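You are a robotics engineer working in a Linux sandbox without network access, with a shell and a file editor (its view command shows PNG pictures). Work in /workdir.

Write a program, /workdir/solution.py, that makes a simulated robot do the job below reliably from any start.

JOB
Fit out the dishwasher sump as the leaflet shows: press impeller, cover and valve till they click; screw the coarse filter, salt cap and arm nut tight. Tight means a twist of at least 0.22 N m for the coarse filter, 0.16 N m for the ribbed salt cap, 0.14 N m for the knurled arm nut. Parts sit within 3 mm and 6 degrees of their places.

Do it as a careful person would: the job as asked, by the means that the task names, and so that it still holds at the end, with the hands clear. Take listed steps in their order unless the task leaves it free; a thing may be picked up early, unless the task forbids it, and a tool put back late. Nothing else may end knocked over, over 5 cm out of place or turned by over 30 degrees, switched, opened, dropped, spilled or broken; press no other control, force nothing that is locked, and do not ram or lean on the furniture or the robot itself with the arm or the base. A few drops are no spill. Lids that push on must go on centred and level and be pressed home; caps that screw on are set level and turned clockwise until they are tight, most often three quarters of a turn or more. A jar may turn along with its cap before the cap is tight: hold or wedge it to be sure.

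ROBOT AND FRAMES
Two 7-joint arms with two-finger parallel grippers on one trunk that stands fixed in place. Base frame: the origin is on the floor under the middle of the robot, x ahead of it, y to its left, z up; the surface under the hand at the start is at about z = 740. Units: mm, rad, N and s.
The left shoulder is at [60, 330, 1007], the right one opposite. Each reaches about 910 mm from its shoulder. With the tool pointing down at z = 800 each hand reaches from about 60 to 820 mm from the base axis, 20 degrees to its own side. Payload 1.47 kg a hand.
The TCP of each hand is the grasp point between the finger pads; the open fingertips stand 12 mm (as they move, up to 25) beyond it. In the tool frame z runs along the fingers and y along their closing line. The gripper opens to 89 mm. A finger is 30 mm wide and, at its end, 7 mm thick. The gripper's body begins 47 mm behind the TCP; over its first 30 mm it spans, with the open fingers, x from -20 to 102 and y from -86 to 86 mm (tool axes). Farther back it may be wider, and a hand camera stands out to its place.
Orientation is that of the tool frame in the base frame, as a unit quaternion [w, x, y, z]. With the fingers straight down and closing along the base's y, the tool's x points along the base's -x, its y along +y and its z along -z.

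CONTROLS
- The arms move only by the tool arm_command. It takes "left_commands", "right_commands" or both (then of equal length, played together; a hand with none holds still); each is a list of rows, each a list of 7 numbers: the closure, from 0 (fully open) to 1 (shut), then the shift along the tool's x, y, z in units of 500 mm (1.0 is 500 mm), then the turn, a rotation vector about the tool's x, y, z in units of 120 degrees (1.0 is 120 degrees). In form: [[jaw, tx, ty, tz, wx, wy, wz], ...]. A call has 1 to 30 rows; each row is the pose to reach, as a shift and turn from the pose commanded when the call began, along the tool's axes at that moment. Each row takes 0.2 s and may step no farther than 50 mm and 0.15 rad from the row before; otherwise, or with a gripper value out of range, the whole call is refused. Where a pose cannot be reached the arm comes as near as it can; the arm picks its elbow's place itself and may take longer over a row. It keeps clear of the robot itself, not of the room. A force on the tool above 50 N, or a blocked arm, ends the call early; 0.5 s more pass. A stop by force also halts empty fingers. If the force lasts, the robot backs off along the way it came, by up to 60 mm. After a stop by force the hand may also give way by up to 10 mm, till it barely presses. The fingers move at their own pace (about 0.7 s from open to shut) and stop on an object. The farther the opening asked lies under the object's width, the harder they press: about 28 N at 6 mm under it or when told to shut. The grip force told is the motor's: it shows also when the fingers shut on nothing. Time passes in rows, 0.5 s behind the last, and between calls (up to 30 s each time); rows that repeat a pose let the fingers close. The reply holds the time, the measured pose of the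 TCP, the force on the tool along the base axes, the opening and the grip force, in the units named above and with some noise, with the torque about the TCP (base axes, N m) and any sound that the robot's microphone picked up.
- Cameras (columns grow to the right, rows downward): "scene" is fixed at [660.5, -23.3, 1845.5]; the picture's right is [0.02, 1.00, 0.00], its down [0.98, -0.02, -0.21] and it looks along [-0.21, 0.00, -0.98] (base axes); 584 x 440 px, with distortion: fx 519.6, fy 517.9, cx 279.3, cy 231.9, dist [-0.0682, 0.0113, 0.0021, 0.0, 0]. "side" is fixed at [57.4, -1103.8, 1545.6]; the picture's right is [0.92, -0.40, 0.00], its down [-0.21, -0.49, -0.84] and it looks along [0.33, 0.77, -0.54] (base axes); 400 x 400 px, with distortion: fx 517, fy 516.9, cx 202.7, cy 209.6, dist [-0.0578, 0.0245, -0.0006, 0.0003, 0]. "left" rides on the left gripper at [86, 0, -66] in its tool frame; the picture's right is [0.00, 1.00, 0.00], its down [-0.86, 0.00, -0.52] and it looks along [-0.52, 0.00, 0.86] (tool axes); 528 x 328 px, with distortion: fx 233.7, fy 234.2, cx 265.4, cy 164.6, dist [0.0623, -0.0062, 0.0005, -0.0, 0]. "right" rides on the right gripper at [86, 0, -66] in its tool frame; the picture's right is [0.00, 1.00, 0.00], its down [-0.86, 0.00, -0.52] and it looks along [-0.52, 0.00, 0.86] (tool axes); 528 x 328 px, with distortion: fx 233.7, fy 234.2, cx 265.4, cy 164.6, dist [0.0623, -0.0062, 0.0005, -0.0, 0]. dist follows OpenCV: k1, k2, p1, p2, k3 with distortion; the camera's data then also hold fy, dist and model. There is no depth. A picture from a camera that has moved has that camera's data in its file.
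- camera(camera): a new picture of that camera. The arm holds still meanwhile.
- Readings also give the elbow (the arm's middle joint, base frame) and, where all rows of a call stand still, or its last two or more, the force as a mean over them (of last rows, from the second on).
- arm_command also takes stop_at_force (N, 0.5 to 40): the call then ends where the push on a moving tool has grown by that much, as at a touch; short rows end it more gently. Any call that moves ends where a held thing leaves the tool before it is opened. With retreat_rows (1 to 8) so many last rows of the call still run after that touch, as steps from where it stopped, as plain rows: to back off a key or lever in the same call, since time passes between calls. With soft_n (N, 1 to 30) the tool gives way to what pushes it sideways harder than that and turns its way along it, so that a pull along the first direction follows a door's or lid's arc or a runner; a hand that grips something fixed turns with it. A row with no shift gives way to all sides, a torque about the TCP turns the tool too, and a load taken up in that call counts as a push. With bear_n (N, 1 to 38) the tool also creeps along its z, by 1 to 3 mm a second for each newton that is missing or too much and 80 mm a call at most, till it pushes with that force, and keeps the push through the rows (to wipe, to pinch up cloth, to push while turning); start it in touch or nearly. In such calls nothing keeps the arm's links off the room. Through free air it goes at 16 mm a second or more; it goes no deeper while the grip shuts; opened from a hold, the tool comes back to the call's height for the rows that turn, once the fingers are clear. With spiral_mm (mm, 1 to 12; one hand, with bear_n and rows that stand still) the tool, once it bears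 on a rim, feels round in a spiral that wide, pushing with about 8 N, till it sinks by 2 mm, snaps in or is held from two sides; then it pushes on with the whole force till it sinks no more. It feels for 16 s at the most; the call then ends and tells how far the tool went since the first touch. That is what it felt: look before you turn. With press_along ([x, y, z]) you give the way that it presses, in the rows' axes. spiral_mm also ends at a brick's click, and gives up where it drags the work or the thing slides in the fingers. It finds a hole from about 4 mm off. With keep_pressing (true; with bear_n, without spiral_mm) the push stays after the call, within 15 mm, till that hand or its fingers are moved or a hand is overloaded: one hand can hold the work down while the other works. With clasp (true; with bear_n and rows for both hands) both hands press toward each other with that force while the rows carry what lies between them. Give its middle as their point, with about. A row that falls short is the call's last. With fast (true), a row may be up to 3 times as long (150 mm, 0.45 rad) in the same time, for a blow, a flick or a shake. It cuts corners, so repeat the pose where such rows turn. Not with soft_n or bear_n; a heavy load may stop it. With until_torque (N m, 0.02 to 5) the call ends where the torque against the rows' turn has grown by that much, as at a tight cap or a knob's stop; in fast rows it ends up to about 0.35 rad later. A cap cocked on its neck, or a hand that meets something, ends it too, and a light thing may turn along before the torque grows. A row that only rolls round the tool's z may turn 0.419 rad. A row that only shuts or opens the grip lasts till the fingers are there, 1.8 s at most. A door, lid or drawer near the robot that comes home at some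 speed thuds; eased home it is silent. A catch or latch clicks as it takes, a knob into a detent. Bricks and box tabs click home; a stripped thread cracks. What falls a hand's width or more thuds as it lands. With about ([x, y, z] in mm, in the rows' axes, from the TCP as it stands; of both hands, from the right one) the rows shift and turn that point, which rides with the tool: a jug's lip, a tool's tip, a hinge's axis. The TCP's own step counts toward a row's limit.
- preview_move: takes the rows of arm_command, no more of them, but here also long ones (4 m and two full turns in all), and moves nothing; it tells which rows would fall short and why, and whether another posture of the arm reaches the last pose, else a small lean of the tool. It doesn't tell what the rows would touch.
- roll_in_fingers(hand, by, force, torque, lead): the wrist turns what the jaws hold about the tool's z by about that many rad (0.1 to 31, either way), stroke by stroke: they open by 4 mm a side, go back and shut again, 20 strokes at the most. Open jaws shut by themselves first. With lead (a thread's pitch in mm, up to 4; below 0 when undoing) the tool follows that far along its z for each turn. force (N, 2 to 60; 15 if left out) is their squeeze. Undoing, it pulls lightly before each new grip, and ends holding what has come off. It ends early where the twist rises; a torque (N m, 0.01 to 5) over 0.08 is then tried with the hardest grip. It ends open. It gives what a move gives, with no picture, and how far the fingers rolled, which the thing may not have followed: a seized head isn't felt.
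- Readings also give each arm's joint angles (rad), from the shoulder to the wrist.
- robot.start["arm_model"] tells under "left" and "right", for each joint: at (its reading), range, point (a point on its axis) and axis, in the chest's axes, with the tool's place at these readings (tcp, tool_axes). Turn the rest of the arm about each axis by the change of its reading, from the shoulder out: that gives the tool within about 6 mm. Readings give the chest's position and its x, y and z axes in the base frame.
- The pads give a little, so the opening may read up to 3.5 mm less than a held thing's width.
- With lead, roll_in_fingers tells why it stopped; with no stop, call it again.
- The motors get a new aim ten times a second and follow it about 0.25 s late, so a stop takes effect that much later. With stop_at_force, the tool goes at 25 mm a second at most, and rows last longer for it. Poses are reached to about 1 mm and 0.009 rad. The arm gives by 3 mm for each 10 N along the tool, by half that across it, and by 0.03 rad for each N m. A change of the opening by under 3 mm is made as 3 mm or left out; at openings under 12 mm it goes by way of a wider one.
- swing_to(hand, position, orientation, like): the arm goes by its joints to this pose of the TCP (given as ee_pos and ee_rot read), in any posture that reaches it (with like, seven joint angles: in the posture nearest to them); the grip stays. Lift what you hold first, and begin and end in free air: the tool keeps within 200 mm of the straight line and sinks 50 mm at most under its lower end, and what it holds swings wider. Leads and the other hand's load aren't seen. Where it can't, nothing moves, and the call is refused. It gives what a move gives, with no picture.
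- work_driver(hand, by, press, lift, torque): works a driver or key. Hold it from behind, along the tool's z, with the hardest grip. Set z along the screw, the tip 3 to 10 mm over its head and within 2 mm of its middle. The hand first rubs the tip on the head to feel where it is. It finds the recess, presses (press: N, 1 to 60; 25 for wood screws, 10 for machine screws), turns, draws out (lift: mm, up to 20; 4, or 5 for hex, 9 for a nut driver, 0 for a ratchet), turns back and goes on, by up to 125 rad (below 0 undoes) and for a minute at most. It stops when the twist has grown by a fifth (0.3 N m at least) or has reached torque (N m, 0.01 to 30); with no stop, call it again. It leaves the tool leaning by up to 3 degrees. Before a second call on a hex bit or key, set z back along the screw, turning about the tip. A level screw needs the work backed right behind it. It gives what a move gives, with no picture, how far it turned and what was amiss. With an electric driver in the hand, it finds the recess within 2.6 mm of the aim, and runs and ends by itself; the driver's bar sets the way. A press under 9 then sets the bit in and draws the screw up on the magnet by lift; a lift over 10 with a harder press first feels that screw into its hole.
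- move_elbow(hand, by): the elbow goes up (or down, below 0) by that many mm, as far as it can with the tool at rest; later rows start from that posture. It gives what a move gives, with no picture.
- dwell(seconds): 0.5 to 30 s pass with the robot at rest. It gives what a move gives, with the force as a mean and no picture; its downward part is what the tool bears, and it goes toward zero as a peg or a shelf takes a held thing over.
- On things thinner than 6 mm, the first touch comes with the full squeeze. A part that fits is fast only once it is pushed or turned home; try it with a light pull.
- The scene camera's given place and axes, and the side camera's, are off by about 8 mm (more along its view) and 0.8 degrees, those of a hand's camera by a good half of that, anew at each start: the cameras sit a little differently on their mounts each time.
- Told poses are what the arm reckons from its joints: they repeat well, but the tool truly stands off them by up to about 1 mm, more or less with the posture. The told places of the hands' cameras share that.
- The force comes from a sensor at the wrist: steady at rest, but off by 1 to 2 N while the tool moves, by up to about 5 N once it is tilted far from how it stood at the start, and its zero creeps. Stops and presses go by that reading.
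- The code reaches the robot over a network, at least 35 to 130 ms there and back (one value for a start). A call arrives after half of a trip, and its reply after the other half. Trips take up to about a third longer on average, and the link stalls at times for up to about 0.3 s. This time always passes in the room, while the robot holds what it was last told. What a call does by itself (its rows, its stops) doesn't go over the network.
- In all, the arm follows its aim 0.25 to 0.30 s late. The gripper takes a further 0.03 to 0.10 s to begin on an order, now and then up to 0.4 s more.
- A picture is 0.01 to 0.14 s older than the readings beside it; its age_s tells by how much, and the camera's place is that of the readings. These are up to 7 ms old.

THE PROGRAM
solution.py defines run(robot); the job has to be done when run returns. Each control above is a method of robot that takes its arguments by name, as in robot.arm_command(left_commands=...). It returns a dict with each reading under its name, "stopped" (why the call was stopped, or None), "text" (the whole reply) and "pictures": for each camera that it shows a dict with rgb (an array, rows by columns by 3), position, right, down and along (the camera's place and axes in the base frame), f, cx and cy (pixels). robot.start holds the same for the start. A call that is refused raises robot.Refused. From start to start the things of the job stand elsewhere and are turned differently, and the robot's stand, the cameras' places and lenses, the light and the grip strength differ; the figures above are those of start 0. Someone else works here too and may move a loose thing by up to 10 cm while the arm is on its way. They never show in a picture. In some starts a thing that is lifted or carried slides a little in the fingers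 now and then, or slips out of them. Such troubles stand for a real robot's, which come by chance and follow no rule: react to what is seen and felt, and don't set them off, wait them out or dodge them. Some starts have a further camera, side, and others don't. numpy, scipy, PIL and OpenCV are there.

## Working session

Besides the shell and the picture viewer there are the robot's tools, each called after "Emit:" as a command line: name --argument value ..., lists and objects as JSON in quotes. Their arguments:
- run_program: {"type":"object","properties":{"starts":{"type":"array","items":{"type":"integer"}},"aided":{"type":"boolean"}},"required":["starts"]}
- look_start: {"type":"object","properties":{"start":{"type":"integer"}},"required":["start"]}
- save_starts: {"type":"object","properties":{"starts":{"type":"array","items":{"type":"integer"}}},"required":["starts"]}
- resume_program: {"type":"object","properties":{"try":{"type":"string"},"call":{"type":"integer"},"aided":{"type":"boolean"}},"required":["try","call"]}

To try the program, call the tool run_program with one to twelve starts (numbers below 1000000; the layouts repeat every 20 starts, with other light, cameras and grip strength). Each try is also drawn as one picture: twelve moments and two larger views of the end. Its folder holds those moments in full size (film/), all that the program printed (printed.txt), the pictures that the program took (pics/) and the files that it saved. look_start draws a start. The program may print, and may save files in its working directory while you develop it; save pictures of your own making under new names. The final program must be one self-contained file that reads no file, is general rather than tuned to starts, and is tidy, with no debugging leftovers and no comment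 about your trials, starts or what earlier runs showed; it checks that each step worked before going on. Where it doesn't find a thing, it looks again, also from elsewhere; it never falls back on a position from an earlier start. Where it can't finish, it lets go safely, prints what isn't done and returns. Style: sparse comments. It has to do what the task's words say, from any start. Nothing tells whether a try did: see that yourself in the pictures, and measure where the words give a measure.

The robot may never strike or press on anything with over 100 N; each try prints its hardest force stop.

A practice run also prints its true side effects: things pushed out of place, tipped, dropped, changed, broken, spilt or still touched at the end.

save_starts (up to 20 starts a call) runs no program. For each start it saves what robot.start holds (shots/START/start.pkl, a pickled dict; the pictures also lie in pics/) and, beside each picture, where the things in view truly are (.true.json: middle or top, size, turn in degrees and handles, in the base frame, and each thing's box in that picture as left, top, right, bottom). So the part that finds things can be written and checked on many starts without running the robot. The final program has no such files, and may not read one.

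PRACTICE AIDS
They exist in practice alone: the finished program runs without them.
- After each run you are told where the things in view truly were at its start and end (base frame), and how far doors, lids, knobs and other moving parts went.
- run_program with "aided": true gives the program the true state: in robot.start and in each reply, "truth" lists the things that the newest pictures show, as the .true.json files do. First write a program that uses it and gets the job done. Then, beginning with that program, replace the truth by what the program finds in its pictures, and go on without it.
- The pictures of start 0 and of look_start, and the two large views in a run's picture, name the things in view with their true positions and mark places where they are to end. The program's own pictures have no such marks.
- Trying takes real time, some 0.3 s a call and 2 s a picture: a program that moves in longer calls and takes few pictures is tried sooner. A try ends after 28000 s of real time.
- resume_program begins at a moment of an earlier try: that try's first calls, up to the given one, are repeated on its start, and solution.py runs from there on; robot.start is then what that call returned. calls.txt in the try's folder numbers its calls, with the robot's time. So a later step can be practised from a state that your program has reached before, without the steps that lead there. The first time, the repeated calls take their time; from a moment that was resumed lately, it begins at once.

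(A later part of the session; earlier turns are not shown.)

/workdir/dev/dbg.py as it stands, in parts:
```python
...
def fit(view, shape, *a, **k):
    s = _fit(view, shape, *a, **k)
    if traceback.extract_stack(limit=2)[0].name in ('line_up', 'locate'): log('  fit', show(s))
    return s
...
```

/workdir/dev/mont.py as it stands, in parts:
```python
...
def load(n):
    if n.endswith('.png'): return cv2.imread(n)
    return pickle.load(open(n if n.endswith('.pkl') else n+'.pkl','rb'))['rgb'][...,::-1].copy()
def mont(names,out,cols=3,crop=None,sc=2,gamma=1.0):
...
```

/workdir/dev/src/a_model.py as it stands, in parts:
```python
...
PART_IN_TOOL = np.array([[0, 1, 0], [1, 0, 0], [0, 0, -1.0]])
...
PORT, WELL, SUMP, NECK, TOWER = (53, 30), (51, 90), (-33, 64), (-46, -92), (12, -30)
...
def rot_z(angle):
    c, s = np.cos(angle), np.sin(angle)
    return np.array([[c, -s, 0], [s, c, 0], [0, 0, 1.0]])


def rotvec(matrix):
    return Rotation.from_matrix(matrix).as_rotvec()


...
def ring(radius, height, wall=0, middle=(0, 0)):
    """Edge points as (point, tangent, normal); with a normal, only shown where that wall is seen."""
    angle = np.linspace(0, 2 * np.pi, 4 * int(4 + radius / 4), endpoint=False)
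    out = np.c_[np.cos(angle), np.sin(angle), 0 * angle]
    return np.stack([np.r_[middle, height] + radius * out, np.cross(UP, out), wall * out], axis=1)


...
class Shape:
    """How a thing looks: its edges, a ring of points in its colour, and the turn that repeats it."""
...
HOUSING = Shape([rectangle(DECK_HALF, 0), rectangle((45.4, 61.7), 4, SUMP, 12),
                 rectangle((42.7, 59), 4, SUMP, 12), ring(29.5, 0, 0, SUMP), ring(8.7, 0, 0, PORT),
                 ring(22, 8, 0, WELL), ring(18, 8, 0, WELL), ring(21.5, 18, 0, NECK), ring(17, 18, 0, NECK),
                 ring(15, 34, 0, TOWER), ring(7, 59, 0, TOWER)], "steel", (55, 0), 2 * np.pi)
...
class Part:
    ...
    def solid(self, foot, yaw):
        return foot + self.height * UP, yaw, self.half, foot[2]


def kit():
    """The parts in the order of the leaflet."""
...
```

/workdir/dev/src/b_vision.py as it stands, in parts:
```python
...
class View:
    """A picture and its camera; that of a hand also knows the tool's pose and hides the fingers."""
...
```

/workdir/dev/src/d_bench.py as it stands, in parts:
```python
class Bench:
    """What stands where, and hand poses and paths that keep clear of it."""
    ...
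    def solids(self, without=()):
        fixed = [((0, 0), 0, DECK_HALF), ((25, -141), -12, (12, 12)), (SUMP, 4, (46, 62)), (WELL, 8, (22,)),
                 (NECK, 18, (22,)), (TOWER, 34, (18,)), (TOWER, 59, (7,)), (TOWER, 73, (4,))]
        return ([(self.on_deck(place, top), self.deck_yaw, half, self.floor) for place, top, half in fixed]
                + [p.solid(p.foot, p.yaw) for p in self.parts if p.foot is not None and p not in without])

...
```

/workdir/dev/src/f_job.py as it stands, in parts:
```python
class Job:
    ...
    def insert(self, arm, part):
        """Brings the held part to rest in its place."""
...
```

```bash
cd /workdir/dev; cat src/e_lookout.py src/f_job.py
```

```text
class Lookout:
    """Finds the board, the housing and the parts, and keeps the bench's record of them true."""

    def __init__(self, robot, arms, bench):
        self.robot, self.arms, self.bench = robot, arms, bench

    def park(self, arm):
        """To the end of the board, looking along it."""
        spot = arm.within_reach(self.bench.board + rot_z(self.bench.board_yaw) @ [0, arm.sign * 335, 195])
        if np.linalg.norm(arm.pos - spot) > 10:
            self.bench.travel(arm, spot, arm.sign * np.pi / 2)

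    def go(self, arm, pos, yaw):
        self.park(self.arms[arm is self.arms[0]])
        self.bench.travel(arm, pos, yaw)

    def look_from(self, arm, pos, yaw):
        pos = np.r_[pos[:2], max(pos[2], self.bench.clear_height(arm, pos, tool(yaw)) + 15)]
        self.go(arm, arm.within_reach(pos), yaw)
        return arm.look()

    def find_bench(self):
        bench = self.bench
        views = [View(picture) for picture in self.robot.start["pictures"].values()]
        for turn in (0.8, 0.8, 0):
            board, yaw, share = find_board(views)
            if share > 0.5:
                bench.board, bench.board_yaw = board, yaw
                bench.deck, bench.deck_yaw = board + DECK_HEIGHT * UP, yaw
                return
            for arm in self.arms if turn else ():
                arm.line(arm.pos, tool(arm.yaw - turn * np.sign(arm.yaw)))
                views += [arm.look(), View(self.robot.camera(camera="scene")["pictures"]["scene"])]
        raise Trouble("the kit board is not to be seen")

    def survey(self):
        bench, options = self.bench, []
        if bench.board is None:
            self.find_bench()
        for arm in self.arms[::-1]:
            arm.jaw = 0.0
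            self.calibrate(arm)
            self.park(arm)
            view, half = arm.look(), bench.board + rot_z(bench.board_yaw) @ [0, arm.sign * 260, 0]
            for part in bench.parts:
                options += self.sightings(view, part, half, (180, 190), {0, part.stand})
        for part in self.assign(options, bench.parts):
            self.hunt(part, bench.board)
        bench.rests = [p.solid(p.foot, p.yaw) for p in bench.parts if p.stand]
        for arm in self.arms[::-1]:
            self.touch_board(arm)

    def calibrate(self, arm):
        """Finds the housing and, from its looks with the hand turned, how the camera sits."""
        bench, views, sightings = self.bench, [], []
        for height, turn in ((150, -1.6), (115, 1.6), (190, 0.8), (190, -2.2), (130, 0)):
            pos = arm.within_reach(bench.deck + height * UP)
            self.go(arm, pos, arm.bearing(pos) + arm.sign * turn)
            view = arm.look()
            best = max((search(view, HOUSING, bench.deck + dz * UP, (120, 120), (20, 20, 6, 0.015, 0.015, 0.1),
                               windows=(7, 5, 4, 3, 2))[0] for dz in (-8, 0, 8)), key=lambda s: s.score)
            if best.score < 0.6:
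                continue
            views.append(view)
            sightings.append(best)
            bench.move_deck(best.foot, best.yaw)
            if len(views) < 2:
                continue
            for _ in range(2):
                arm.mount[:], middle, yaw = calibrate(views, sightings, bench.deck[2])
                bench.move_deck(middle, yaw)
                sightings = [fit(v, HOUSING, bench.deck, rot_z(yaw), (2, 2, 1, 0.003, 0.003, 0.01), bench.solids(),
                                 (3, 2, 1.5)) for v in views]
            if min(s.support for s in sightings) > 0.65:
                return
            views, sightings = views[-1:], [best]
        raise Trouble("the housing is not to be seen")

    def touch_board(self, arm):
        """Learns how far the arm's told height is off."""
        bench = self.bench
        spot = bench.free_spot([arm], bench.board + rot_z(bench.board_yaw) @ [-30, arm.sign * 170, 0])
        arm.jaw = 1.0
        self.review(self.look_from(arm, spot + 110 * UP, bench.best_yaw(arm, spot)[1]))
        spot = bench.free_spot([arm], spot)
        self.go(arm, spot + (fingertip(0) + 14) * UP, bench.best_yaw(arm, spot)[1])
        arm.lower(spot[2] + fingertip(0))
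        bias = arm.pos[2] - fingertip(0) - bench.floor
        arm.rise(25)
        if abs(bias) > 10:
            raise Trouble("the board is not where it seemed to be")
        arm.bias += bias
        arm.pos = arm.pos - bias * UP

    def follow_housing(self, view, extra=()):
        """Brings the housing's pose up to date from this view; tells whether it shows there."""
        bench, shape = self.bench, self.bench.housing_shape()
        solids, spread = bench.solids() + list(extra), (2, 2, 0.3, 0.002, 0.002, 0.015)
        seen = max((fit(view, shape, bench.on_deck(shift), rot_z(bench.deck_yaw), spread, solids, (5, 3, 2, 1.5))
                    for shift in ((0, 0), (2.5, 0), (-2.5, 0), (0, 2.5), (0, -2.5))), key=lambda s: s.support)
        if seen.support < 0.6:
            foot, yaw = candidates(view, shape, bench.deck, (110, 110))[0]
            seen = fit(view, shape, foot, rot_z(yaw), (5, 5, 0.3, 0.002, 0.002, 0.05), extra, (7, 5, 3, 2, 1.5))
            if seen.support < 0.5 or seen.shown < 0.35:
                return False
        bench.move_deck(seen.foot, seen.yaw)
        return True

    def sightings(self, view, part, middle, span, levels):
        """Likely places of the part around middle, at these heights over the board."""
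        return [(seen, part) for level in levels
                for seen in search(view, part.shape, np.r_[middle[:2], self.bench.floor + level], span,
                                   (3, 3, 4, 0, 0, part.shape.spin)) if seen.score > 0.58]

    def assign(self, options, parts):
        """Gives each part the best of its sightings that no other thing takes up; returns those left over."""
        left = list(parts)
        for seen, part in sorted(options, key=lambda o: -o[0].score):
            if part in left and not self.bench.taken(part, seen.foot, left):
                part.foot, part.yaw = seen.foot, seen.yaw
                left.remove(part)
        return left

    def review(self, view):
        """Follows the loose parts that this view shows to have moved."""
        bench, moved = self.bench, []
        for part in bench.parts:
            if part.foot is not None and not part.placed:
                seen = fit(view, part.shape, part.foot, rot_z(part.yaw), (3, 3, 3, 0, 0, part.shape.spin),
                           bench.solids([part]), (6, 4, 3, 2, 1.5))
                if seen.shown > 0.6 and seen.score < 0.45:
                    moved.append(part)
        self.assign([s for p in moved for s in self.sightings(view, p, p.foot, (115, 115), {0, p.stand})], moved)

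    def in_place(self, view, part, level):
        """The best sighting of the part in its place on the housing, at about this level."""
        bench = self.bench
        turns = np.arange(0, part.shape.period + 0.01, 0.15) if part.fit == "screw" else [0]
        spread = (2, 2, 3, 0.05, 0.05, part.shape.spin)
        solids = bench.solids([p for p in bench.parts if p.place == part.place])
        return max((fit(view, part.shape, bench.on_deck(part.place, level), rot_z(bench.deck_yaw + turn), spread,
                        solids) for turn in turns), key=lambda s: s.score)

    def hunt(self, part, near):
        """Looks for a part from several sides: around near, then over the whole board."""
        bench, part.foot, part.placed = self.bench, None, False
        stations = [(near, turn) for turn in (1.2, -1.2, 0)]
        stations += [(bench.board + rot_z(bench.board_yaw) @ [0, y, 0], turn)
                     for y in (-280, 0, 280) for turn in (-1.5, 1.5)]
        for middle, turn in stations:
            arm = min(self.arms, key=lambda a: flat(middle - a.shoulder))
            pos, arm.jaw = np.r_[middle[:2], bench.floor + 190], 0.0
            view = self.look_from(arm, pos, arm.bearing(pos) + arm.sign * turn)
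            self.review(view)
            if flat(middle - bench.deck) < 200 and self.follow_housing(view):
                seen = self.in_place(view, part, min(part.rest, part.seat + 7) if not part.offset else part.seat)
                if seen.score > 0.6:
                    part.foot, part.yaw, part.placed = seen.foot, seen.yaw, True
                    return
            if not self.assign(self.sightings(view, part, middle, (200, 200), {0, part.stand, DECK_HEIGHT}), [part]):
                return
        raise Trouble(f"the {part.name} is not to be seen")

    def locate(self, arm, part):
        """Takes a close look at the part, which leaves the open hand just above it."""
        bench = self.bench
        arm.open_for(part)
        for _ in range(3):
            aim = part.foot
            view = self.look_from(arm, aim + (part.height + 70) * UP, bench.best_yaw(arm, aim, part, part.key)[1])
            self.review(view)
            if flat(part.foot - aim) > 10:
                continue
            solids, spin = bench.solids([part]), part.shape.spin
            seen = search(view, part.shape, aim, (20, 20), (3, 3, 4, 0, 0, spin), solids)[0]
            if seen.score < 0.5:
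                break
            for level in bench.floor + np.array([0, part.stand, DECK_HEIGHT]):
                if abs(seen.foot[2] - level) < 3:
                    foot = seen.foot + (view.origin - seen.foot) * (level - seen.foot[2]) / (view.origin - seen.foot)[2]
                    seen = fit(view, part.shape, foot, seen.rot, (3, 3, 0, 0, 0, spin), solids, (3, 2, 1.5))
            part.foot, part.yaw = seen.foot, seen.yaw
            if flat(part.foot - aim) < 10:
                return
        raise Trouble(f"the {part.name} is not where it was")

    def line_up(self, arm):
        """Sees how the held part hangs and where the housing is; returns the part's turn in the fingers."""
        view, part = arm.look(), arm.load
        rot, foot = view.tool_rot @ PART_IN_TOOL, view.tool_pos + view.tool_rot @ arm.hold
        windows, spin = (6, 4, 3, 2, 1.5), part.shape.spin / 2
        loose = fit(view, part.shape, foot, rot, (1.5, 3, 4, 0.1, 0.03, spin), (), windows, part.grip)
        tight = fit(view, part.shape, foot, rot, (1, 2 if part.offset else 0, 2, 0, 0, spin), (), windows)
        if not self.follow_housing(view, [part.solid(tight.foot, tight.yaw)]):
            raise Trouble("the housing is not to be seen")
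        if loose.support > tight.support + 0.15 and loose.tilt > 0.12:
            raise Trouble(f"the {part.name} has slid in the fingers")
        if tight.support < 0.3:
            return 0.0
        arm.hold[:2] = (view.tool_rot.T @ (tight.foot - view.tool_pos))[:2]
        return rotvec(rot.T @ tight.rot)[2]
class Job:
    def __init__(self, robot):
        self.robot = robot
        self.arms = [Arm(robot, "left"), Arm(robot, "right")]
        self.bench = Bench(kit())
        self.lookout = Lookout(robot, self.arms, self.bench)
        self.lost_at = None

    def attempt(self, tries, step, *args):
        for _ in range(tries):
            try:
                step(*args)
                return True
            except (Trouble, self.robot.Refused) as trouble:
                print(f"{trouble}.")
                self.let_go()
        return False

    def let_go(self):
        """Empties the hands safely and lifts them clear."""
        for arm in self.arms:
            part = arm.load
            try:
                if part and arm.holds(part) and not part.placed:
                    self.set_down(arm, self.bench.free_spot([arm], arm.pos, part))
                elif part:
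                    arm.release()
                    self.lost_at = arm.pos
            except (Trouble, self.robot.Refused) as trouble:
                print(f"{trouble}.")
                arm.load = None
                arm.jaws(part.width + 10)

    def install(self, part):
        if self.lost_at is not None:
            near, self.lost_at = self.lost_at, None
            self.lookout.hunt(part, near)
        self.lost_at = None
        try:
            arm = self.hand_for(part)
            if not part.placed:
                self.take(arm, part)
                self.insert(arm, part)
            {"press": self.press, "screw": self.screw, "lay": self.lay}[part.fit](arm, part)
        except (Trouble, self.robot.Refused):
            self.lost_at = part.foot
            raise
        part.fitted = True

    def hand_for(self, part):
        """The arm that is to fit the part; if need be the other one first passes it along the board."""
        bench = self.bench
        ends = [part.foot + (part.height + 45) * UP, bench.on_deck(part.place, part.entry + part.depth + 22)]
        able = [arm for arm in self.arms if all(bench.reaches(arm, end) for end in ends)]
        if able:
            return min(able, key=lambda arm: max(flat(end - arm.shoulder) for end in ends))
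        giver, taker = (min(self.arms, key=lambda arm: flat(end - arm.shoulder)) for end in ends)
        if giver is not taker:
            self.take(giver, part)
            self.set_down(giver, bench.free_spot(self.arms, part.foot, part))
        return taker

    def take(self, arm, part):
        self.lookout.locate(arm, part)
        self.grip(arm, part, self.bench.best_yaw(arm, part.foot, part, part.key)[1])

    def grip(self, arm, part, yaw):
        rot = tool(yaw)
        pos = part.foot - rot @ [0, part.offset, part.depth]
        above = pos + (part.height - part.grip + 6) * UP
        arm.open_for(part)
        if abs(yaw - arm.yaw) > 0.15 or flat(pos - arm.pos) > 30:
            self.lookout.go(arm, np.r_[pos[:2], max(arm.pos[2], above[2] + 10)], yaw)
        for goal, within in ((above, 0.8), (pos, 0.5)):
            if not arm.line(goal, rot, stop_at_force=7):
                arm.rise(20)
                raise Trouble(f"the fingers met something at the {part.name}")
            arm.settle(goal, rot, within)
        arm.jaws(0)
        if not arm.holds(part):
            arm.jaws(part.width + 14)
            raise Trouble(f"the fingers missed the {part.name}")
        arm.load, arm.hold = part, arm.rot.T @ (part.foot - arm.pos)
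        arm.hold[1] = part.offset

    def set_down(self, arm, spot):
        bench, part = self.bench, arm.load
        yaw = bench.best_yaw(arm, spot, part, bench.board_yaw if part.shape.period else None)[1]
        pos = spot - tool(yaw) @ arm.hold
        self.lookout.go(arm, pos + 14 * UP, yaw)
        arm.lower(pos[2], 4)
        arm.release()
        part.foot, part.yaw = spot, yaw - np.pi / 2

    def insert(self, arm, part):
        """Brings the held part to rest in its place."""
        bench = self.bench
        seat = bench.on_deck(part.place, part.rest)
        keyed = part.shape.period and part.fit == "lay"
        if part.fit == "screw" and not part.pitch:
            yaw = arm.bearing(seat) + WRIST_SWING
        else:
            yaw = bench.best_yaw(arm, seat, part, bench.deck_yaw if keyed else None)[1]

        def over_place(level):
            return bench.on_deck(part.place, level) - tool(yaw) @ arm.hold

        for _ in range(3):
            self.lookout.go(arm, over_place(part.entry + 22), yaw)
            skew = self.lookout.line_up(arm)
            if keyed:
                yaw += wrap(bench.deck_yaw + np.pi / 2 - skew - yaw, np.pi)
            if not arm.holds(part):
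                raise Trouble(f"the {part.name} has slipped out")
            if flat(over_place(0) - arm.pos) > 8:
                continue
            arm.settle(over_place(part.entry + 3), tool(yaw))
            goal = over_place(part.rest)[2]
            arm.lower(goal, 5)
            if arm.pos[2] > goal + 2.5 and not keyed:
                arm.bear(8, 3, spiral_mm=4)
            if arm.pos[2] < goal + 3.2:
                part.foot, part.yaw, part.placed = bench.on_deck(part.place, part.seat), yaw - np.pi / 2, True
                return
            arm.rise(12)
        raise Trouble(f"the {part.name} does not go in")

    def feel(self, arm, part):
        """Sets the shut fingertips on the placed part; returns how far it stands over its seat."""
        if arm.load:
            arm.release()
        top = self.bench.on_deck(part.place, part.seat + part.height)
        pos, yaw = top + fingertip(0) * UP, self.bench.best_yaw(arm, top)[1]
        if flat(pos - arm.pos) < 10:
            arm.rise(max(pos[2] + 12 - arm.pos[2], 0))
        else:
            self.lookout.go(arm, pos + 40 * UP, yaw)
        arm.jaws(0)
        arm.settle(pos + 9 * UP, tool(yaw), 1)
        arm.lower(pos[2])
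        return arm.pos[2] - pos[2]

    def press(self, arm, part):
        arm.heard = ""
        if abs(self.feel(arm, part) - 1) < 3:
            for force in (15, 22, 30, 38):
                if "snap" not in arm.heard:
                    arm.bear(force, 5)
        arm.rise(20)
        if "snap" not in arm.heard:
            raise Trouble(f"the {part.name} did not click")

    def screw(self, arm, part):
        if arm.load is None:
            self.take(arm, part)
        torque, snug = 1.5 * part.torque, False
        for _ in range(5 if part.pitch else 0):
            arm.read(self.robot.roll_in_fingers(hand=arm.side, by=31, force=25, torque=torque, lead=part.pitch))
            snug = bool(arm.reply["stopped"])
            if snug:
                break
        for _ in range(7):
            if arm.yaw - arm.bearing(arm.pos) < 0.7 - WRIST_SWING:
                self.wind_back(arm, part)
            arm.jaws(0)
            arm.load, before = part, arm.yaw
            room = before - arm.bearing(arm.pos) + WRIST_SWING
            stopped = arm.twist(0.5, torque, 0.04) if snug else arm.twist(room, torque, 0.15)
            tight, snug = snug and stopped and before - arm.yaw < 0.2, stopped
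            arm.release()
            if tight:
                break
        else:
            raise Trouble(f"the {part.name} does not get tight")
        part.yaw = arm.yaw - np.pi / 2
        proud = self.feel(arm, part)
        arm.rise(20)
        if abs(proud) > 2.5:
            raise Trouble(f"the {part.name} is tight but not down")

    def wind_back(self, arm, part):
        """Takes the open hand half a turn back over the part."""
        pos, yaw = arm.pos, arm.yaw + np.pi
        arm.rise(part.height - part.grip + 8)
        arm.line(arm.pos, tool(yaw - np.pi / 2))
        arm.line(arm.pos, tool(yaw))
        arm.line(pos, tool(yaw), stop_at_force=7)
        arm.settle(pos, tool(yaw))

    def lay(self, arm, part):
        bench = self.bench
        if arm.load:
            arm.release()
        yaw = arm.yaw
        for turn in (0, -1.2 * np.sign(yaw - arm.bearing(part.foot))):
            view = self.lookout.look_from(arm, part.foot + (part.height + 70) * UP, yaw + turn)
            self.lookout.follow_housing(view)
            seen = self.lookout.in_place(view, part, part.seat)
            miss = seen.foot - bench.on_deck(part.place, part.seat)
            skew = abs(wrap(seen.yaw - bench.deck_yaw, np.pi))
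            if seen.score > 0.5 and np.linalg.norm(miss) < 2.8 and skew < 0.06:
                return
        raise Trouble(f"the {part.name} does not sit right")

    def do(self):
        """Returns what is left undone."""
        parts = self.bench.parts
        if self.attempt(3, self.lookout.survey):
            for part in parts:
                if not self.attempt(6, self.install, part):
                    break
        if self.bench.board is not None:
            for arm in self.arms:
                self.attempt(2, self.lookout.park, arm)
        return [part.name for part in parts if not part.fitted]


def run(robot):
    undone = Job(robot).do()
    print(f"Not fitted: {', '.join(undone)}." if undone else "The sump is fitted out.")
```

```bash
cd /workdir/dev; cat build.sh dbg.py quick.py off.py vis.py mont.py; echo ------; cat /tmp/x2.py; ls /tmp/*.py; ls /workdir /workdir/runs
```

```text
#!/bin/bash
cd /workdir/dev
python3 - "$@" <<'PY'
import sys,glob
parts=[open(f).read().strip('\n') for f in sorted(glob.glob('src/*.py'))+sys.argv[1:]]
open('/workdir/solution.py','w').write('\n\n\n'.join(parts)+'\n')
PY
python3 -c "import ast;ast.parse(open('/workdir/solution.py').read())"
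import pickle, functools, traceback, copy
np.set_printoptions(precision=1, suppress=True, linewidth=220)
LOG = open('log.txt', 'w')
class G: job = None; n = 0; t = 0; depth = 0; step = 'start'; truth = {}; last = None
def log(*a): print('%4.0f' % G.t, ' ' * G.depth, *a, file=LOG, flush=True)
SKIP = ('ee_', 'wrist_force', 'torque:', 'grip_width', 'finger_force', 'joint angles', 'elbow:', 'chest', 'joints allow', 'hardest', 'stops so far', 'time:', 'mean force')
def extra(reply): return [l[:200] for l in reply['text'].split('\n') if l and not any(k in l[:30] for k in SKIP)]
def rel(p):
    d = G.job.bench.deck
    return p - d if d is not None else p
def state(a): return '%s %s yaw %.2f F %s Tz %.2f w %.1f/%.0f' % (a.side[0], rel(a.pos), a.yaw, a.force, a.torque[2], a.opening, a.squeeze)
_read = Arm.read
def read(self, reply):
    out = _read(self, reply); G.t = reply.get('time', G.t)
    if G.job and reply is not G.last and extra(reply): log('!', state(self), extra(reply))
    G.last = reply
    return out
Arm.read = read
def look(self):
    out = self.robot.camera(camera=self.side)
    pic = dict(out['pictures'][self.side]); v = View(pic, self); G.n += 1
    G.truth = {t['name']: t for t in out.get('truth', [])}
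    b = G.job.bench
    pic.update(truth=out.get('truth', []), opening=self.opening, side=self.side, mount=self.mount.copy(), bias=self.bias, hold=self.hold, load=self.load and self.load.name,
               camera_place=self.camera_place, camera_axes=self.camera_axes,
               bench=dict(board=b.board, board_yaw=b.board_yaw, deck=copy.copy(b.deck), deck_yaw=b.deck_yaw, parts=[(p.foot, p.yaw, p.placed, p.fitted) for p in b.parts]))
    name = '%03d_%s' % (G.n, G.step.replace(' ', '_'))
    pickle.dump(pic, open(name + '.pkl', 'wb'))
    t = G.truth.get(G.step)
    log('look', name, *(['TRUE', rel(np.r_[t['centre'][:2], t['foot_top_z'][0]]), t['yaw'] + 90, 'tilt', t['tilt']] if t else []))
    return v
Arm.look = look
def show(x):
    if isinstance(x, Part): return x.name + ('@%s %.0f' % (rel(x.foot), np.degrees(x.yaw)) if x.foot is not None else '')
    if isinstance(x, Arm): return state(x)
    if isinstance(x, Sighting): return 'seen %s score %.2f (%.2f %.2f %.2f) tilt %.1f yaw %.1f' % (rel(x.foot), x.score, x.shown, x.support, x.colour, np.degrees(x.tilt), np.degrees(x.yaw))
    if isinstance(x, View): return ''
    if isinstance(x, float): return '%.2f' % x
    if isinstance(x, list): return '[' + ', '.join(show(k) for k in x[:6]) + ']' if not (x and isinstance(x[0], tuple)) else ''
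    return str(x)
def trace(cls, name, enter=False, after=None):
    f = getattr(cls, name)
    @functools.wraps(f)
    def g(self, *a, **k):
        if name == 'install': G.step = a[0].name
        if enter: log('>', name, *[show(x) for x in a])
        G.depth += 1
        try: out = f(self, *a, **k)
        except Exception as e:
            G.depth -= 1; log('X', name, repr(e)[:300]); raise
        G.depth -= 1
        log('<', name, *([state(self)] if cls is Arm else []), *[show(x) for x in a], k or '', '->', show(out) if out is not None else '', after(self, *a) if after else '')
        return out
    setattr(cls, name, g)
def deck(lo, *a):
    t = G.truth.get('sump housing'); b = lo.bench
    return 'deck %s %.1f' % (b.deck, np.degrees(b.deck_yaw)) + (' true %s %s' % (np.array(t['centre'][:2]) + [0, 11], t['yaw'] + 90) if t else '')
for n in ('install', 'let_go', 'set_down'): trace(Job, n, True)
for n in ('grip', 'insert', 'feel', 'press', 'screw', 'lay', 'wind_back'): trace(Job, n)
trace(Lookout, 'hunt', True)
for n in ('locate', 'in_place', 'assign', 'line_up'): trace(Lookout, n, after=(lambda lo, a: 'hold %s' % a.hold) if n == 'line_up' else None)
trace(Lookout, 'follow_housing', after=deck)
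trace(Lookout, 'calibrate', after=lambda lo, a: 'mount %s %s ' % (a.mount[:3], np.degrees(a.mount[3:])) + deck(lo))
trace(Lookout, 'touch_board', after=lambda lo, a: 'bias %.1f' % a.bias)
for n in ('lower', 'twist', 'release'): trace(Arm, n)
_assign = Lookout.assign.__wrapped__
def assign(self, options, parts):
    out = _assign(self, options, parts)
    if parts: log('assign', [show(p) for p in parts if p not in out], 'left', [p.name for p in out])
    return out
Lookout.assign = assign
_fit = fit
def fit(view, shape, *a, **k):
    s = _fit(view, shape, *a, **k)
    if traceback.extract_stack(limit=2)[0].name in ('line_up', 'locate'): log('  fit', show(s))
    return s
ONLY = None
def run(robot):
    G.job = job = Job(robot)
    if ONLY:
        inst = job.install
        job.install = lambda p: inst(p) if any(k in p.name for k in ONLY) else None
    try: undone = job.do()
    except Exception:
        log(traceback.format_exc()); raise
    log('UNDONE', undone); print('undone', len(undone), undone[:1])
def quick(robot, side='right'):
    G.job = job = Job(robot); b = job.bench
    T = {t['name']: t for t in robot.start['truth']}
    b.deck = np.array(T['sump housing']['centre']) + [0, 11, -11.]; b.board = b.deck - 50 * UP
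    relp = [(-75,370),(90,370),(-75,200),(5,370),(-85,-200),(60,245),(-85,-290),(-75,290),(0,-200),(0,-375),(0,-280),(75,-240)]
    for p, r in zip(b.parts, relp):
        p.foot = b.board + np.r_[r, p.stand]; p.yaw = np.pi / 2 * (p.name == 'short spray arm')
    return job, b, {p.name.split()[0]: p for p in b.parts}
def true(a, part):
    G.step = part.name; a.look(); t = G.truth.get(part.name)
    return t
import sys,glob,pickle,time,types,os
sys.path.insert(0,'/workdir/dev')
import vis
for f in sorted(glob.glob('/workdir/dev/src/*.py')): exec(compile(open(f).read(),f,'exec'))
np.set_printoptions(precision=2,suppress=True,linewidth=200)
def arms(i):
    r=types.SimpleNamespace(start=vis.start(i)); return {s:Arm(r,s) for s in('left','right')}
def V(path,arm):
    p=pickle.load(open(path+'.pkl','rb')); arm.opening=p['opening']; v=View(p,arm); v.truth={t['name']:t for t in p.get('truth',[])}; return v
def draw(v,items,sc=2):
    im=cv2.resize(np.clip(v.rgb*(0.6+0.4*v.usable[...,None]),0,255).astype(np.uint8)[...,::-1],None,fx=sc,fy=sc,interpolation=cv2.INTER_CUBIC)
    for s in items:
        if s.matches is None: continue
        for u in v.project(s.foot+s.matches[0]@s.rot.T): cv2.circle(im,tuple(int(round(x)) for x in (u+.5)*sc-.5),1,(0,0,255),-1)
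    return im
import numpy as np, cv2, pickle, json, glob
def project(pic, P):
    P=np.asarray(P,float); d=P-pic['position']
    z=d@pic['along']; x=d@pic['right']/z; y=d@pic['down']/z
    k1,k2,p1,p2,k3=pic['dist']; r2=x*x+y*y
    g=1+k1*r2+k2*r2*r2+k3*r2**3
    xd=x*g+2*p1*x*y+p2*(r2+2*x*x); yd=y*g+p1*(r2+2*y*y)+2*p2*x*y
    u=np.stack([pic['f']*xd+pic['cx'],pic['fy']*yd+pic['cy']],-1)
    u[(z<=1)|(r2>3)]=-1000
    return u
def ortho(pic,x0,x1,y0,y1,z,s):
    xs=np.arange(x1,x0,-1/s); ys=np.arange(y1,y0,-1/s)
    X,Y=np.meshgrid(xs,ys,indexing='ij')
    u=project(pic,np.stack([X,Y,np.full_like(X,z)],-1)).astype(np.float32)
    return cv2.remap(pic['rgb'],u[...,0],u[...,1],cv2.INTER_CUBIC)
def start(i): return pickle.load(open(f'/workdir/shots/{i}/start.pkl','rb'))
def truth(i):
    th={}
    for f in glob.glob(f'/workdir/shots/{i}/pics/*.true.json'):
        for t in json.load(open(f))['things']: th[t['name']]=t
    return th
def ray(pic,u):
    u=np.asarray(u,float).reshape(-1,1,2)
    K=np.array([[pic['f'],0,pic['cx']],[0,pic['fy'],pic['cy']],[0,0,1]])
    n=cv2.undistortPoints(u,K,np.array(pic['dist'],float)).reshape(-1,2)
    d=n[:,:1]*pic['right']+n[:,1:]*pic['down']+pic['along']
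    return d/np.linalg.norm(d,axis=1,keepdims=True)
def tri(obs):
    A=np.zeros((3,3));b=np.zeros(3)
    for pic,u in obs:
        d=ray(pic,u)[0];M=np.eye(3)-np.outer(d,d);A+=M;b+=M@pic['position']
    return np.linalg.solve(A,b)
def P(run,n): return pickle.load(open(glob.glob(f'/workdir/runs/{run}_*')[0]+f'/{n}.pkl','rb'))
import pickle,cv2,numpy as np,sys
def load(n):
    if n.endswith('.png'): return cv2.imread(n)
    return pickle.load(open(n if n.endswith('.pkl') else n+'.pkl','rb'))['rgb'][...,::-1].copy()
def mont(names,out,cols=3,crop=None,sc=2,gamma=1.0):
    ims=[]
    for n in names:
        im=load(n) if isinstance(n,str) else n
        if crop: im=im[crop[1]:crop[3],crop[0]:crop[2]]
        im=cv2.resize(im,None,fx=sc,fy=sc,interpolation=cv2.INTER_CUBIC)
        if gamma!=1: im=(255*(im/255.)**gamma).astype(np.uint8)
        if isinstance(n,str): cv2.putText(im,n.split('/')[-1],(4,14),0,0.5,(0,255,255),1)
        ims.append(im)
    while len(ims)%cols: ims.append(np.zeros_like(ims[0]))
    cv2.imwrite(out,np.vstack([np.hstack(ims[k:k+cols]) for k in range(0,len(ims),cols)]))
------
import os
def run(robot):
    np.set_printoptions(precision=2)
    rng = np.random.default_rng(int.from_bytes(os.urandom(4), 'little'))
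    job, b, P = quick(robot); L, R = job.arms; a = R; p = P['seal']; lo = job.lookout; G.step = p.name
    lo.calibrate(R)
    for k in range(3):
        try:
            lo.locate(a, p); yaw = b.best_yaw(a, p.foot, p)[1]; rot = tool(yaw)
            pos = p.foot - rot @ [0, p.offset, fingertip(p.width)]
            a.line(pos + 9 * UP, rot); a.settle(pos + 9 * UP, rot, .8); a.lower(pos[2], 3); a.bear(1, 3)
            if a.pos[2] < pos[2] + 2.5: break
            a.rise(20)
        except Trouble: lo.hunt(p, p.foot)
    floor = a.pos[2]; grip = rng.choice([1.4, 1.9]); log('floor', floor - pos[2], 'grip', grip)
    pos[2] = floor + grip; a.line(pos + 2 * UP); a.line(pos, rot); a.settle(pos, rot, .5)
    for k in range(3):
        if abs(a.pos[2] - pos[2]) < .4: break
        a.line(a.pos + UP * (pos[2] - a.pos[2]) * .6)
    a.jaws(0); grip = a.pos[2] - floor; log('GRIP %.1f' % grip, state(a))
    a.load = p; a.hold = a.rot.T @ (p.foot - a.pos); a.hold[1] = p.offset
    top = floor + 68
    def over(h): return np.r_[(b.on_deck(NECK) - rot @ a.hold)[:2], top + grip + h]
    b.travel(a, over(22), yaw); lo.line_up(a)
    def foot(): return a.pos[2] - grip - top + 18
    def err(): return (a.pos - over(0))[:2]
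    for e in (1.6, 0.9, 0, 0, 0):
        ang = rng.uniform(0, 6.28); d = e * np.array([np.cos(ang), np.sin(ang), 0])
        a.line(over(3) + d, rot, step=12); a.settle(over(3) + d, rot, .6)
        out = []
        for k in range(9):
            a.command([[a.jaw, 0, 0, .9 / 500, 0, 0, 0]] * 2); out.append('%.1f/%.1f/%.0f' % (foot(), flat(err()), a.force[2]))
            if a.force[2] > 3 or a.reply['stopped']: break
        log('DESC e', e, *out, err(), a.force, a.opening)
        if e == 0 and foot() < 18 - grip + .6: break
        a.rise(4)
    true(a, p); a.jaws(20); a.rise(30); t = true(a, p)
    if t['foot_top_z'][1] > 817.5:
        a.jaws(48); c = b.on_deck(NECK, 26 + fingertip(48)); a.line(c, rot); a.settle(c, rot)
        a.lower(c[2] - 22, 5); log('tamp %.1f' % (a.pos[2] - c[2] + 26)); a.bear(12, 6); log('tamp %.1f' % (a.pos[2] - c[2] + 26), state(a)); a.rise(40); t = true(a, p)
    print('END', t['foot_top_z'], t['tilt'])
/tmp/col.py
/tmp/lay.py
/tmp/only.py
/tmp/sl.py
/tmp/t1.py
/tmp/t10.py
/tmp/t11.py
/tmp/t12.py
/tmp/t2.py
/tmp/t3.py
/tmp/t4.py
/tmp/t5.py
/tmp/t6.py
/tmp/t7.py
/tmp/t8.py
/tmp/t9.py
/tmp/x1.py
/tmp/x2.py
/workdir:
dev
pics
runs
shots
solution.py
start0

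/workdir/runs:
002_start4
003_start0
004_start14
005_start14
006_start14
007_start14
008_start0
008_start2
008_start3
008_start4
008_start5
008_start9
009_start1
009_start11
009_start13
009_start18
009_start19
009_start7
010_start20
010_start22
010_start24
011_start1
011_start7
012_start21
012_start23
012_start25
012_start26
012_start27
012_start28
012_start30
012_start31
```

```bash
cd /workdir/runs; ls 012_start28 012_start28/film 012_start28/pics | head -80; cat 012_start28/log.txt | tail -60
```

```text
012_start28:
001_seal_ring.pkl
002_seal_ring.pkl
003_seal_ring.pkl
004_seal_ring.pkl
005_seal_ring.pkl
006_seal_ring.pkl
007_seal_ring.pkl
calls.txt
film
film.png
log.txt
pics
printed.txt
solution.py

012_start28/film:
00_0s.png
01_5s.png
02_19s.png
03_26s.png
04_39s.png
05_44s.png
06_55s.png
07_60s.png
08_71s.png
09_77s.png
10_89s.png
11_92s.png

012_start28/pics:
000_left.json
000_left.png
000_right.json
000_right.png
000_scene.json
000_scene.png
000_side.json
000_side.png
008_right.json
008_right.png
012_right.json
012_right.png
015_right.json
015_right.png
026_right.json
026_right.png
065_right.json
065_right.png
070_right.json
070_right.png
083_right.json
083_right.png
  15   look 001_seal_ring TRUE [ -85. -200.  -50.] 0.0 tilt 0
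  22   look 002_seal_ring TRUE [ -83.8 -199.9  -50. ] 0.0 tilt 0
  22  < calibrate r [ -1.41  -1.01 114.4 ] yaw -1.09 F [ 0.3 -0.1  0.1] Tz -0.01 w 88.8/0  ->  mount [1.43 1.47 0.7 ] [ 0.44  0.04 -0.03] deck [538.11 -64.29 812.  ] 0.3 true [538. -65.] 0.0
  26   look 003_seal_ring TRUE [ -85.11 -200.71  -50.  ] 0.0 tilt 0
  26     fit seen [ -84.94 -199.58  -50.  ] score 0.82 (0.87 0.82 0.78) tilt 0.0 yaw 0.0
  26     fit seen [ -84.94 -199.58  -50.  ] score 0.82 (0.87 0.82 0.78) tilt 0.0 yaw 0.0
  26  < locate r [ -85.31 -201.31   24.1 ] yaw -1.14 F [0. 0. 0.] Tz 0.00 w 19.5/0 seal ring@[ -84.94 -199.58  -50.  ] 0  ->  
  30  < lower r [ -64.01 -189.51  -24.8 ] yaw -1.15 F [-0.8  0.   3. ] Tz -0.03 w 20.0/1 786.91 3  ->  
  32  floor 0.2931698237824776 grip 1.4
  35  GRIP 1.3 r [ -65.01 -190.61  -23.5 ] yaw -1.14 F [0.6 0.  0.2] Tz -0.01 w 10.8/28
  39   look 004_seal_ring TRUE [-46.11 -92.71  39.  ] -1.0 tilt 0
  39     fit seen [-46.02 -91.5   40.12] score 0.81 (0.69 0.83 0.65) tilt 0.1 yaw -155.4
  39     fit seen [-46.09 -91.41  40.04] score 0.81 (0.69 0.83 0.65) tilt 0.0 yaw -155.4
  39   < follow_housing    -> True deck [537.95 -63.11 812.  ] 0.3 true [538. -65.] 0.0
  39  < line_up r [-25.35 -83.79  65.9 ] yaw -1.14 F [ 0.6 -0.2 -0.5] Tz -0.01 w 10.8/28  -> 0.00 hold [-0.49 23.2  26.44]
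  48  DESC e 1.6 20.3/1.1/-0 19.2/1.3/0 18.4/1.1/-0 18.1/1.5/1 18.0/1.5/3 16.6/1.8/4 [1.84 0.13] [ 0.1 -0.3  3.6] 10.8
  58  ! r [-25.05 -83.19  43.9 ] yaw -1.14 F [ 0.5 -0.3  0.3] Tz -0.02 w 10.8/28 ['stopped in row 2 (right hand): the force on the tool passed its limit at 50 N (the readings are from after the stop); the commanded pose is now the measured one']
  58  DESC e 0.9 20.7/1.3/-0 19.7/1.2/-0 18.5/1.1/-0 17.5/1.0/0 16.5/1.0/-0 17.4/0.8/0 [-0.76 -0.17] [ 0.5 -0.3  0.3] 10.8
  73  DESC e 0 20.7/0.5/-0 19.6/0.6/0 18.6/0.6/-0 17.5/0.4/-0 16.8/0.5/0 16.7/0.5/2 16.7/0.5/2 16.6/0.5/4 [-0.06  0.53] [-1.3 -0.2  4.2] 10.8
  73  look 005_seal_ring TRUE [-44.95 -91.89  16.  ] -1.0 tilt 2
  77  look 006_seal_ring TRUE [-44.95 -92.89  -5.  ] 2.0 tilt 24
  89  < lower r [-46.35 -92.19  30.2 ] yaw -1.14 F [-3.3 -1.5  4.3] Tz -0.02 w 49.2/3 838.92 5  ->  
  89  tamp 7.3
  90  ! r [-44.45 -90.89  27.2 ] yaw -1.14 F [-0.8 -0.3  1. ] Tz -0.01 w 48.0/1 ['stopped in row 4 (right hand): the held thing left the tool; the commanded pose is now the measured one']
  90  tamp 4.3 r [-44.45 -90.89  27.2 ] yaw -1.14 F [-0.8 -0.3  1. ] Tz -0.01 w 48.0/1
  92  look 007_seal_ring TRUE [-42.95 -91.89  -5.  ] 2.0 tilt 27
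```

```bash
cd /workdir/dev; python3 - <<'E'
import sys; sys.path.insert(0,'.')
from mont import *
R='/workdir/runs/012_start%d/%03d_seal_ring'
import glob
for s in (26,27,28,31): print(s, sorted(glob.glob('/workdir/runs/012_start%d/*.pkl'%s))[-3:])
mont([R%(28,5),R%(28,6),R%(28,7),R%(31,5),R%(31,6),R%(31,7)],'/tmp/c01.png',3,(165,100,365,290),3)
E
grep -h "TRUE\|GRIP\|DESC e 0 " /workdir/runs/012_start{26,27,31}/log.txt
```

```text
26 ['/workdir/runs/012_start26/004_seal_ring.pkl', '/workdir/runs/012_start26/005_seal_ring.pkl', '/workdir/runs/012_start26/006_seal_ring.pkl']
27 ['/workdir/runs/012_start27/004_seal_ring.pkl', '/workdir/runs/012_start27/005_seal_ring.pkl', '/workdir/runs/012_start27/006_seal_ring.pkl']
28 ['/workdir/runs/012_start28/005_seal_ring.pkl', '/workdir/runs/012_start28/006_seal_ring.pkl', '/workdir/runs/012_start28/007_seal_ring.pkl']
31 ['/workdir/runs/012_start31/004_seal_ring.pkl', '/workdir/runs/012_start31/005_seal_ring.pkl', '/workdir/runs/012_start31/006_seal_ring.pkl']
  14   look 001_seal_ring TRUE [ -85. -200.  -50.] 0.0 tilt 0
  22   look 002_seal_ring TRUE [ -82.94 -195.69  -50.  ] 0.0 tilt 0
  26   look 003_seal_ring TRUE [ -84.98 -199.53  -50.  ] 0.0 tilt 0
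  39  GRIP 1.6 r [ -63.88 -192.33  -23.  ] yaw -1.27 F [0.  0.2 0. ] Tz -0.01 w 10.8/28
  42   look 004_seal_ring TRUE [-46.98 -90.53  39.  ] -2.0 tilt 0
  74  DESC e 0 19.7/0.5/0 18.5/0.4/0 17.8/0.1/0 17.9/0.2/0 16.8/0.2/0 16.3/0.4/1 16.2/0.5/5 [0.3  0.41] [-1.1 -0.4  5. ] 10.8
  74  look 005_seal_ring TRUE [-44.83 -91.84  16.  ] -2.0 tilt 1
  78  look 006_seal_ring TRUE [-45.83 -91.84   0.  ] -3.0 tilt 0
  14   look 001_seal_ring TRUE [ -85. -200.  -50.] 0.0 tilt 0
  22   look 002_seal_ring TRUE [ -87.43 -199.93  -50.  ] 0.0 tilt 0
  26   look 003_seal_ring TRUE [ -84.62 -200.67  -50.  ] 0.0 tilt 0
  36  GRIP 1.4 r [ -66.52 -188.07  -23.5 ] yaw -1.05 F [ 0.   0.2 -0.1] Tz 0.00 w 10.5/28
  40   look 004_seal_ring TRUE [-46.62 -91.67  41.  ] -3.0 tilt 0
  66  DESC e 0 20.3/0.5/-0 19.4/0.4/-0 18.5/0.4/-0 17.3/0.4/-0 17.4/0.4/-0 16.5/0.3/0 16.6/0.2/1 16.5/0.6/1 [-0.56  0.14] [-0.3  0.4  1.1] 10.5
  66  look 005_seal_ring TRUE [-46.39 -91.73  16.  ] -4.0 tilt 3
  68  look 006_seal_ring TRUE [-46.39 -92.73   0.  ] -4.0 tilt 0
  14   look 001_seal_ring TRUE [ -85. -200.  -50.] 0.0 tilt 0
  21   look 002_seal_ring TRUE [ -84.65 -203.44  -50.  ] 0.0 tilt 0
  25   look 003_seal_ring TRUE [ -85.93 -200.45  -50.  ] 0.0 tilt 0
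  38  GRIP 1.2 r [ -66.53 -188.25  -23.6 ] yaw -1.02 F [0.  0.  0.2] Tz 0.00 w 10.6/28
  42   look 004_seal_ring TRUE [-47.93 -91.45  40.  ] -1.0 tilt 1
  68  DESC e 0 20.0/0.6/0 19.0/0.9/0 19.0/0.8/0 17.8/0.5/0 16.9/0.7/-0 17.2/0.3/2 17.0/0.2/4 [-0.07  0.2 ] [-1.3 -0.7  4. ] 10.6
  68  look 005_seal_ring TRUE [-47.1  -91.88  16.  ] -1.0 tilt 2
  71  look 006_seal_ring TRUE [-46.1  -91.88  -2.  ] -2.0 tilt 24Traceback (most recent call last):
  File "<stdin>", line 6, in <module>
  File "/workdir/dev/mont.py", line 8, in mont
    im=load(n) if isinstance(n,str) else n
       ~~~~^^^
  File "/workdir/dev/mont.py", line 4, in load
    return pickle.load(open(n if n.endswith('.pkl') else n+'.pkl','rb'))['rgb'][...,::-1].copy()
                       ~~~~^^^^^^^^^^^^^^^^^^^^^^^^^^^^^^^^^^^^^^^^^^^^
FileNotFoundError: [Errno 2] No such file or directory: '/workdir/runs/012_start31/007_seal_ring.pkl'
```

View /tmp/c01.png

```text
The path /tmp/c01.png does not exist. Please provide a valid path.
```

```bash
cd /workdir/dev; python3 - <<'E'
import sys; sys.path.insert(0,'.')
from mont import *
R='/workdir/runs/012_start%d/%03d_seal_ring'
mont([R%(28,5),R%(28,6),R%(28,7),R%(31,5),R%(31,6),R%(26,6)],'/tmp/c01.png',3,(155,100,335,260),3)
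E
```

```text
(no output)
```

View /tmp/c01.png

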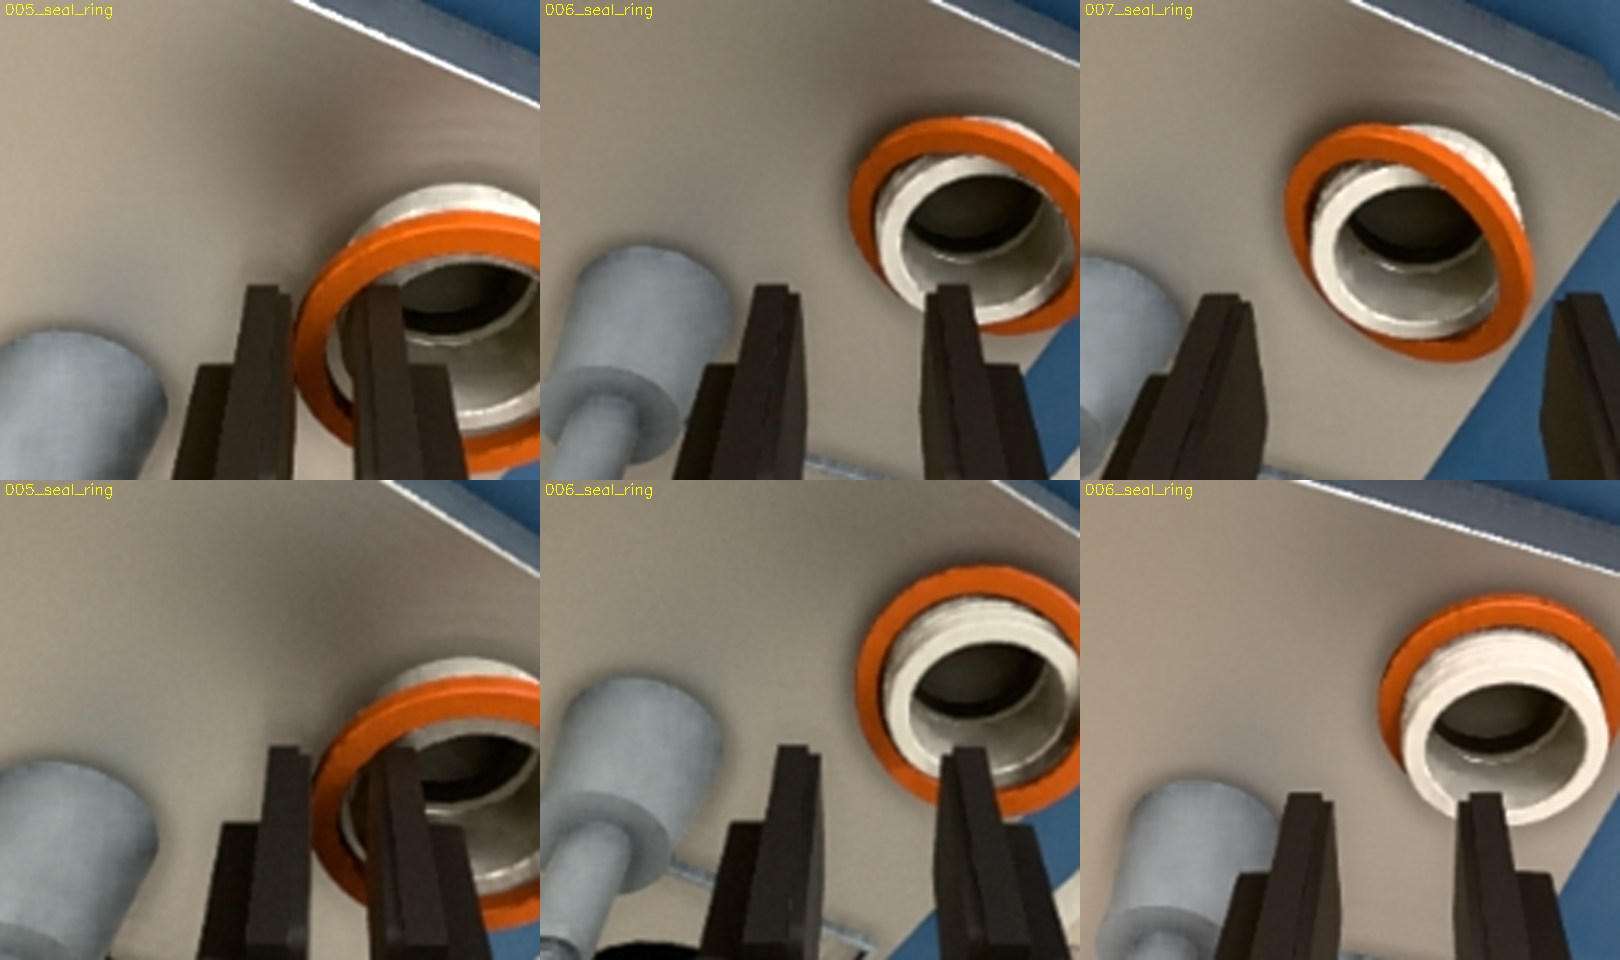

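```bash
cd /workdir/dev; cat > /tmp/t13.py <<'E'
import sys; sys.path.insert(0,'/workdir/dev')
from off import *
def VV(path):
    p=pickle.load(open(path,'rb'))
    a=types.SimpleNamespace(mount=p['mount'],opening=p['opening'],camera_axes=p['camera_axes'],camera_place=p['camera_place'],bias=p['bias'])
    v=View(p,a); v.p=p; v.truth={t['name']:t for t in p['truth']}; return v
if __name__=='__main__':
  seal=kit()[4]
  for s in (26,27,28,31):
    v=VV('/workdir/runs/012_start%d/005_seal_ring.pkl'%s); b=Bench(kit()); b.deck=v.p['bench']['deck']; b.deck_yaw=v.p['bench']['deck_yaw']
    rot, foot = v.tool_rot @ PART_IN_TOOL, v.tool_pos + v.tool_rot @ v.p['hold']
    r=fit(v,seal.shape,foot,rot,(1.5,3,2,0.1,0.1,0),(),(4,3,2,1.5))
    r2=fit(v,seal.shape,foot,rot,(1.5,3,0,0,0,0),(),(4,3,2,1.5))
    h=fit(v,HOUSING,b.deck,rot_z(b.deck_yaw),(2,2,.3,.002,.002,.015),b.solids()+[seal.solid(foot,0)],(5,3,2,1.5))
    neck=h.foot+h.rot@np.r_[NECK,18]
    n=fit(v,Shape([ring(17,0),ring(21.5,-18,1)],'white',(19,0)),neck,np.eye(3),(2,2,0,0,0,0),(),(3,2,1.5))
    print(s,'ring-neck in tool',v.tool_rot.T@(r.foot-neck),v.tool_rot.T@(r2.foot-neck),'tilt',np.degrees(rotvec(v.tool_rot.T@r.rot@PART_IN_TOOL)),r.support,r2.support,h.support,'neck only',v.tool_rot.T@(n.foot-neck),n.support,'deck moved',h.foot-b.deck)
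E
python3 /tmp/t13.py; grep -h -i "hardest" /workdir/runs/01[012]_*/{printed,calls}.txt | sort | uniq -c | head; tail -5 /workdir/runs/012_start28/calls.txt; cat /workdir/runs/012_start28/printed.txt
```

```text
26 ring-neck in tool [-0.05 -0.23  0.75] [-0.64 -0.28  1.75] tilt [-1.38 -0.27  0.  ] 0.84 0.6666666666666666 0.8870967741935484 neck only [-0.29 -0.04  0.  ] 0.9230769230769231 deck moved [-0.1  -0.11  0.38]
27 ring-neck in tool [-1.23 -0.63 -0.1 ] [-2.3  -0.78  1.44] tilt [-2.24  0.28  0.  ] 0.881578947368421 0.6710526315789473 0.8763440860215054 neck only [-0.22 -0.09 -0.  ] 1.0 deck moved [-0.65 -0.8   0.24]
28 ring-neck in tool [-1.44 -1.56  0.12] [-2.39 -1.62  1.53] tilt [-2.02  0.37  0.  ] 0.8947368421052632 0.631578947368421 0.8466257668711656 neck only [-0.22 -0.32 -0.  ] 0.92 deck moved [ 0.02 -1.   -0.02]
31 ring-neck in tool [ 0.46 -0.7  -0.12] [-0.2  -0.73  1.1 ] tilt [-1.86 -0.32 -0.  ] 0.9166666666666666 0.6666666666666666 0.8644859813084113 neck only [-0.08 -0.24 -0.  ] 0.88 deck moved [-0.22  0.1   0.02]
64 87.0 s arm_command
65 89.0 s arm_command
66 90.3 s arm_command
67 91.7 s arm_command
68 91.8 s camera
END [807.0, 846.0] 27
```

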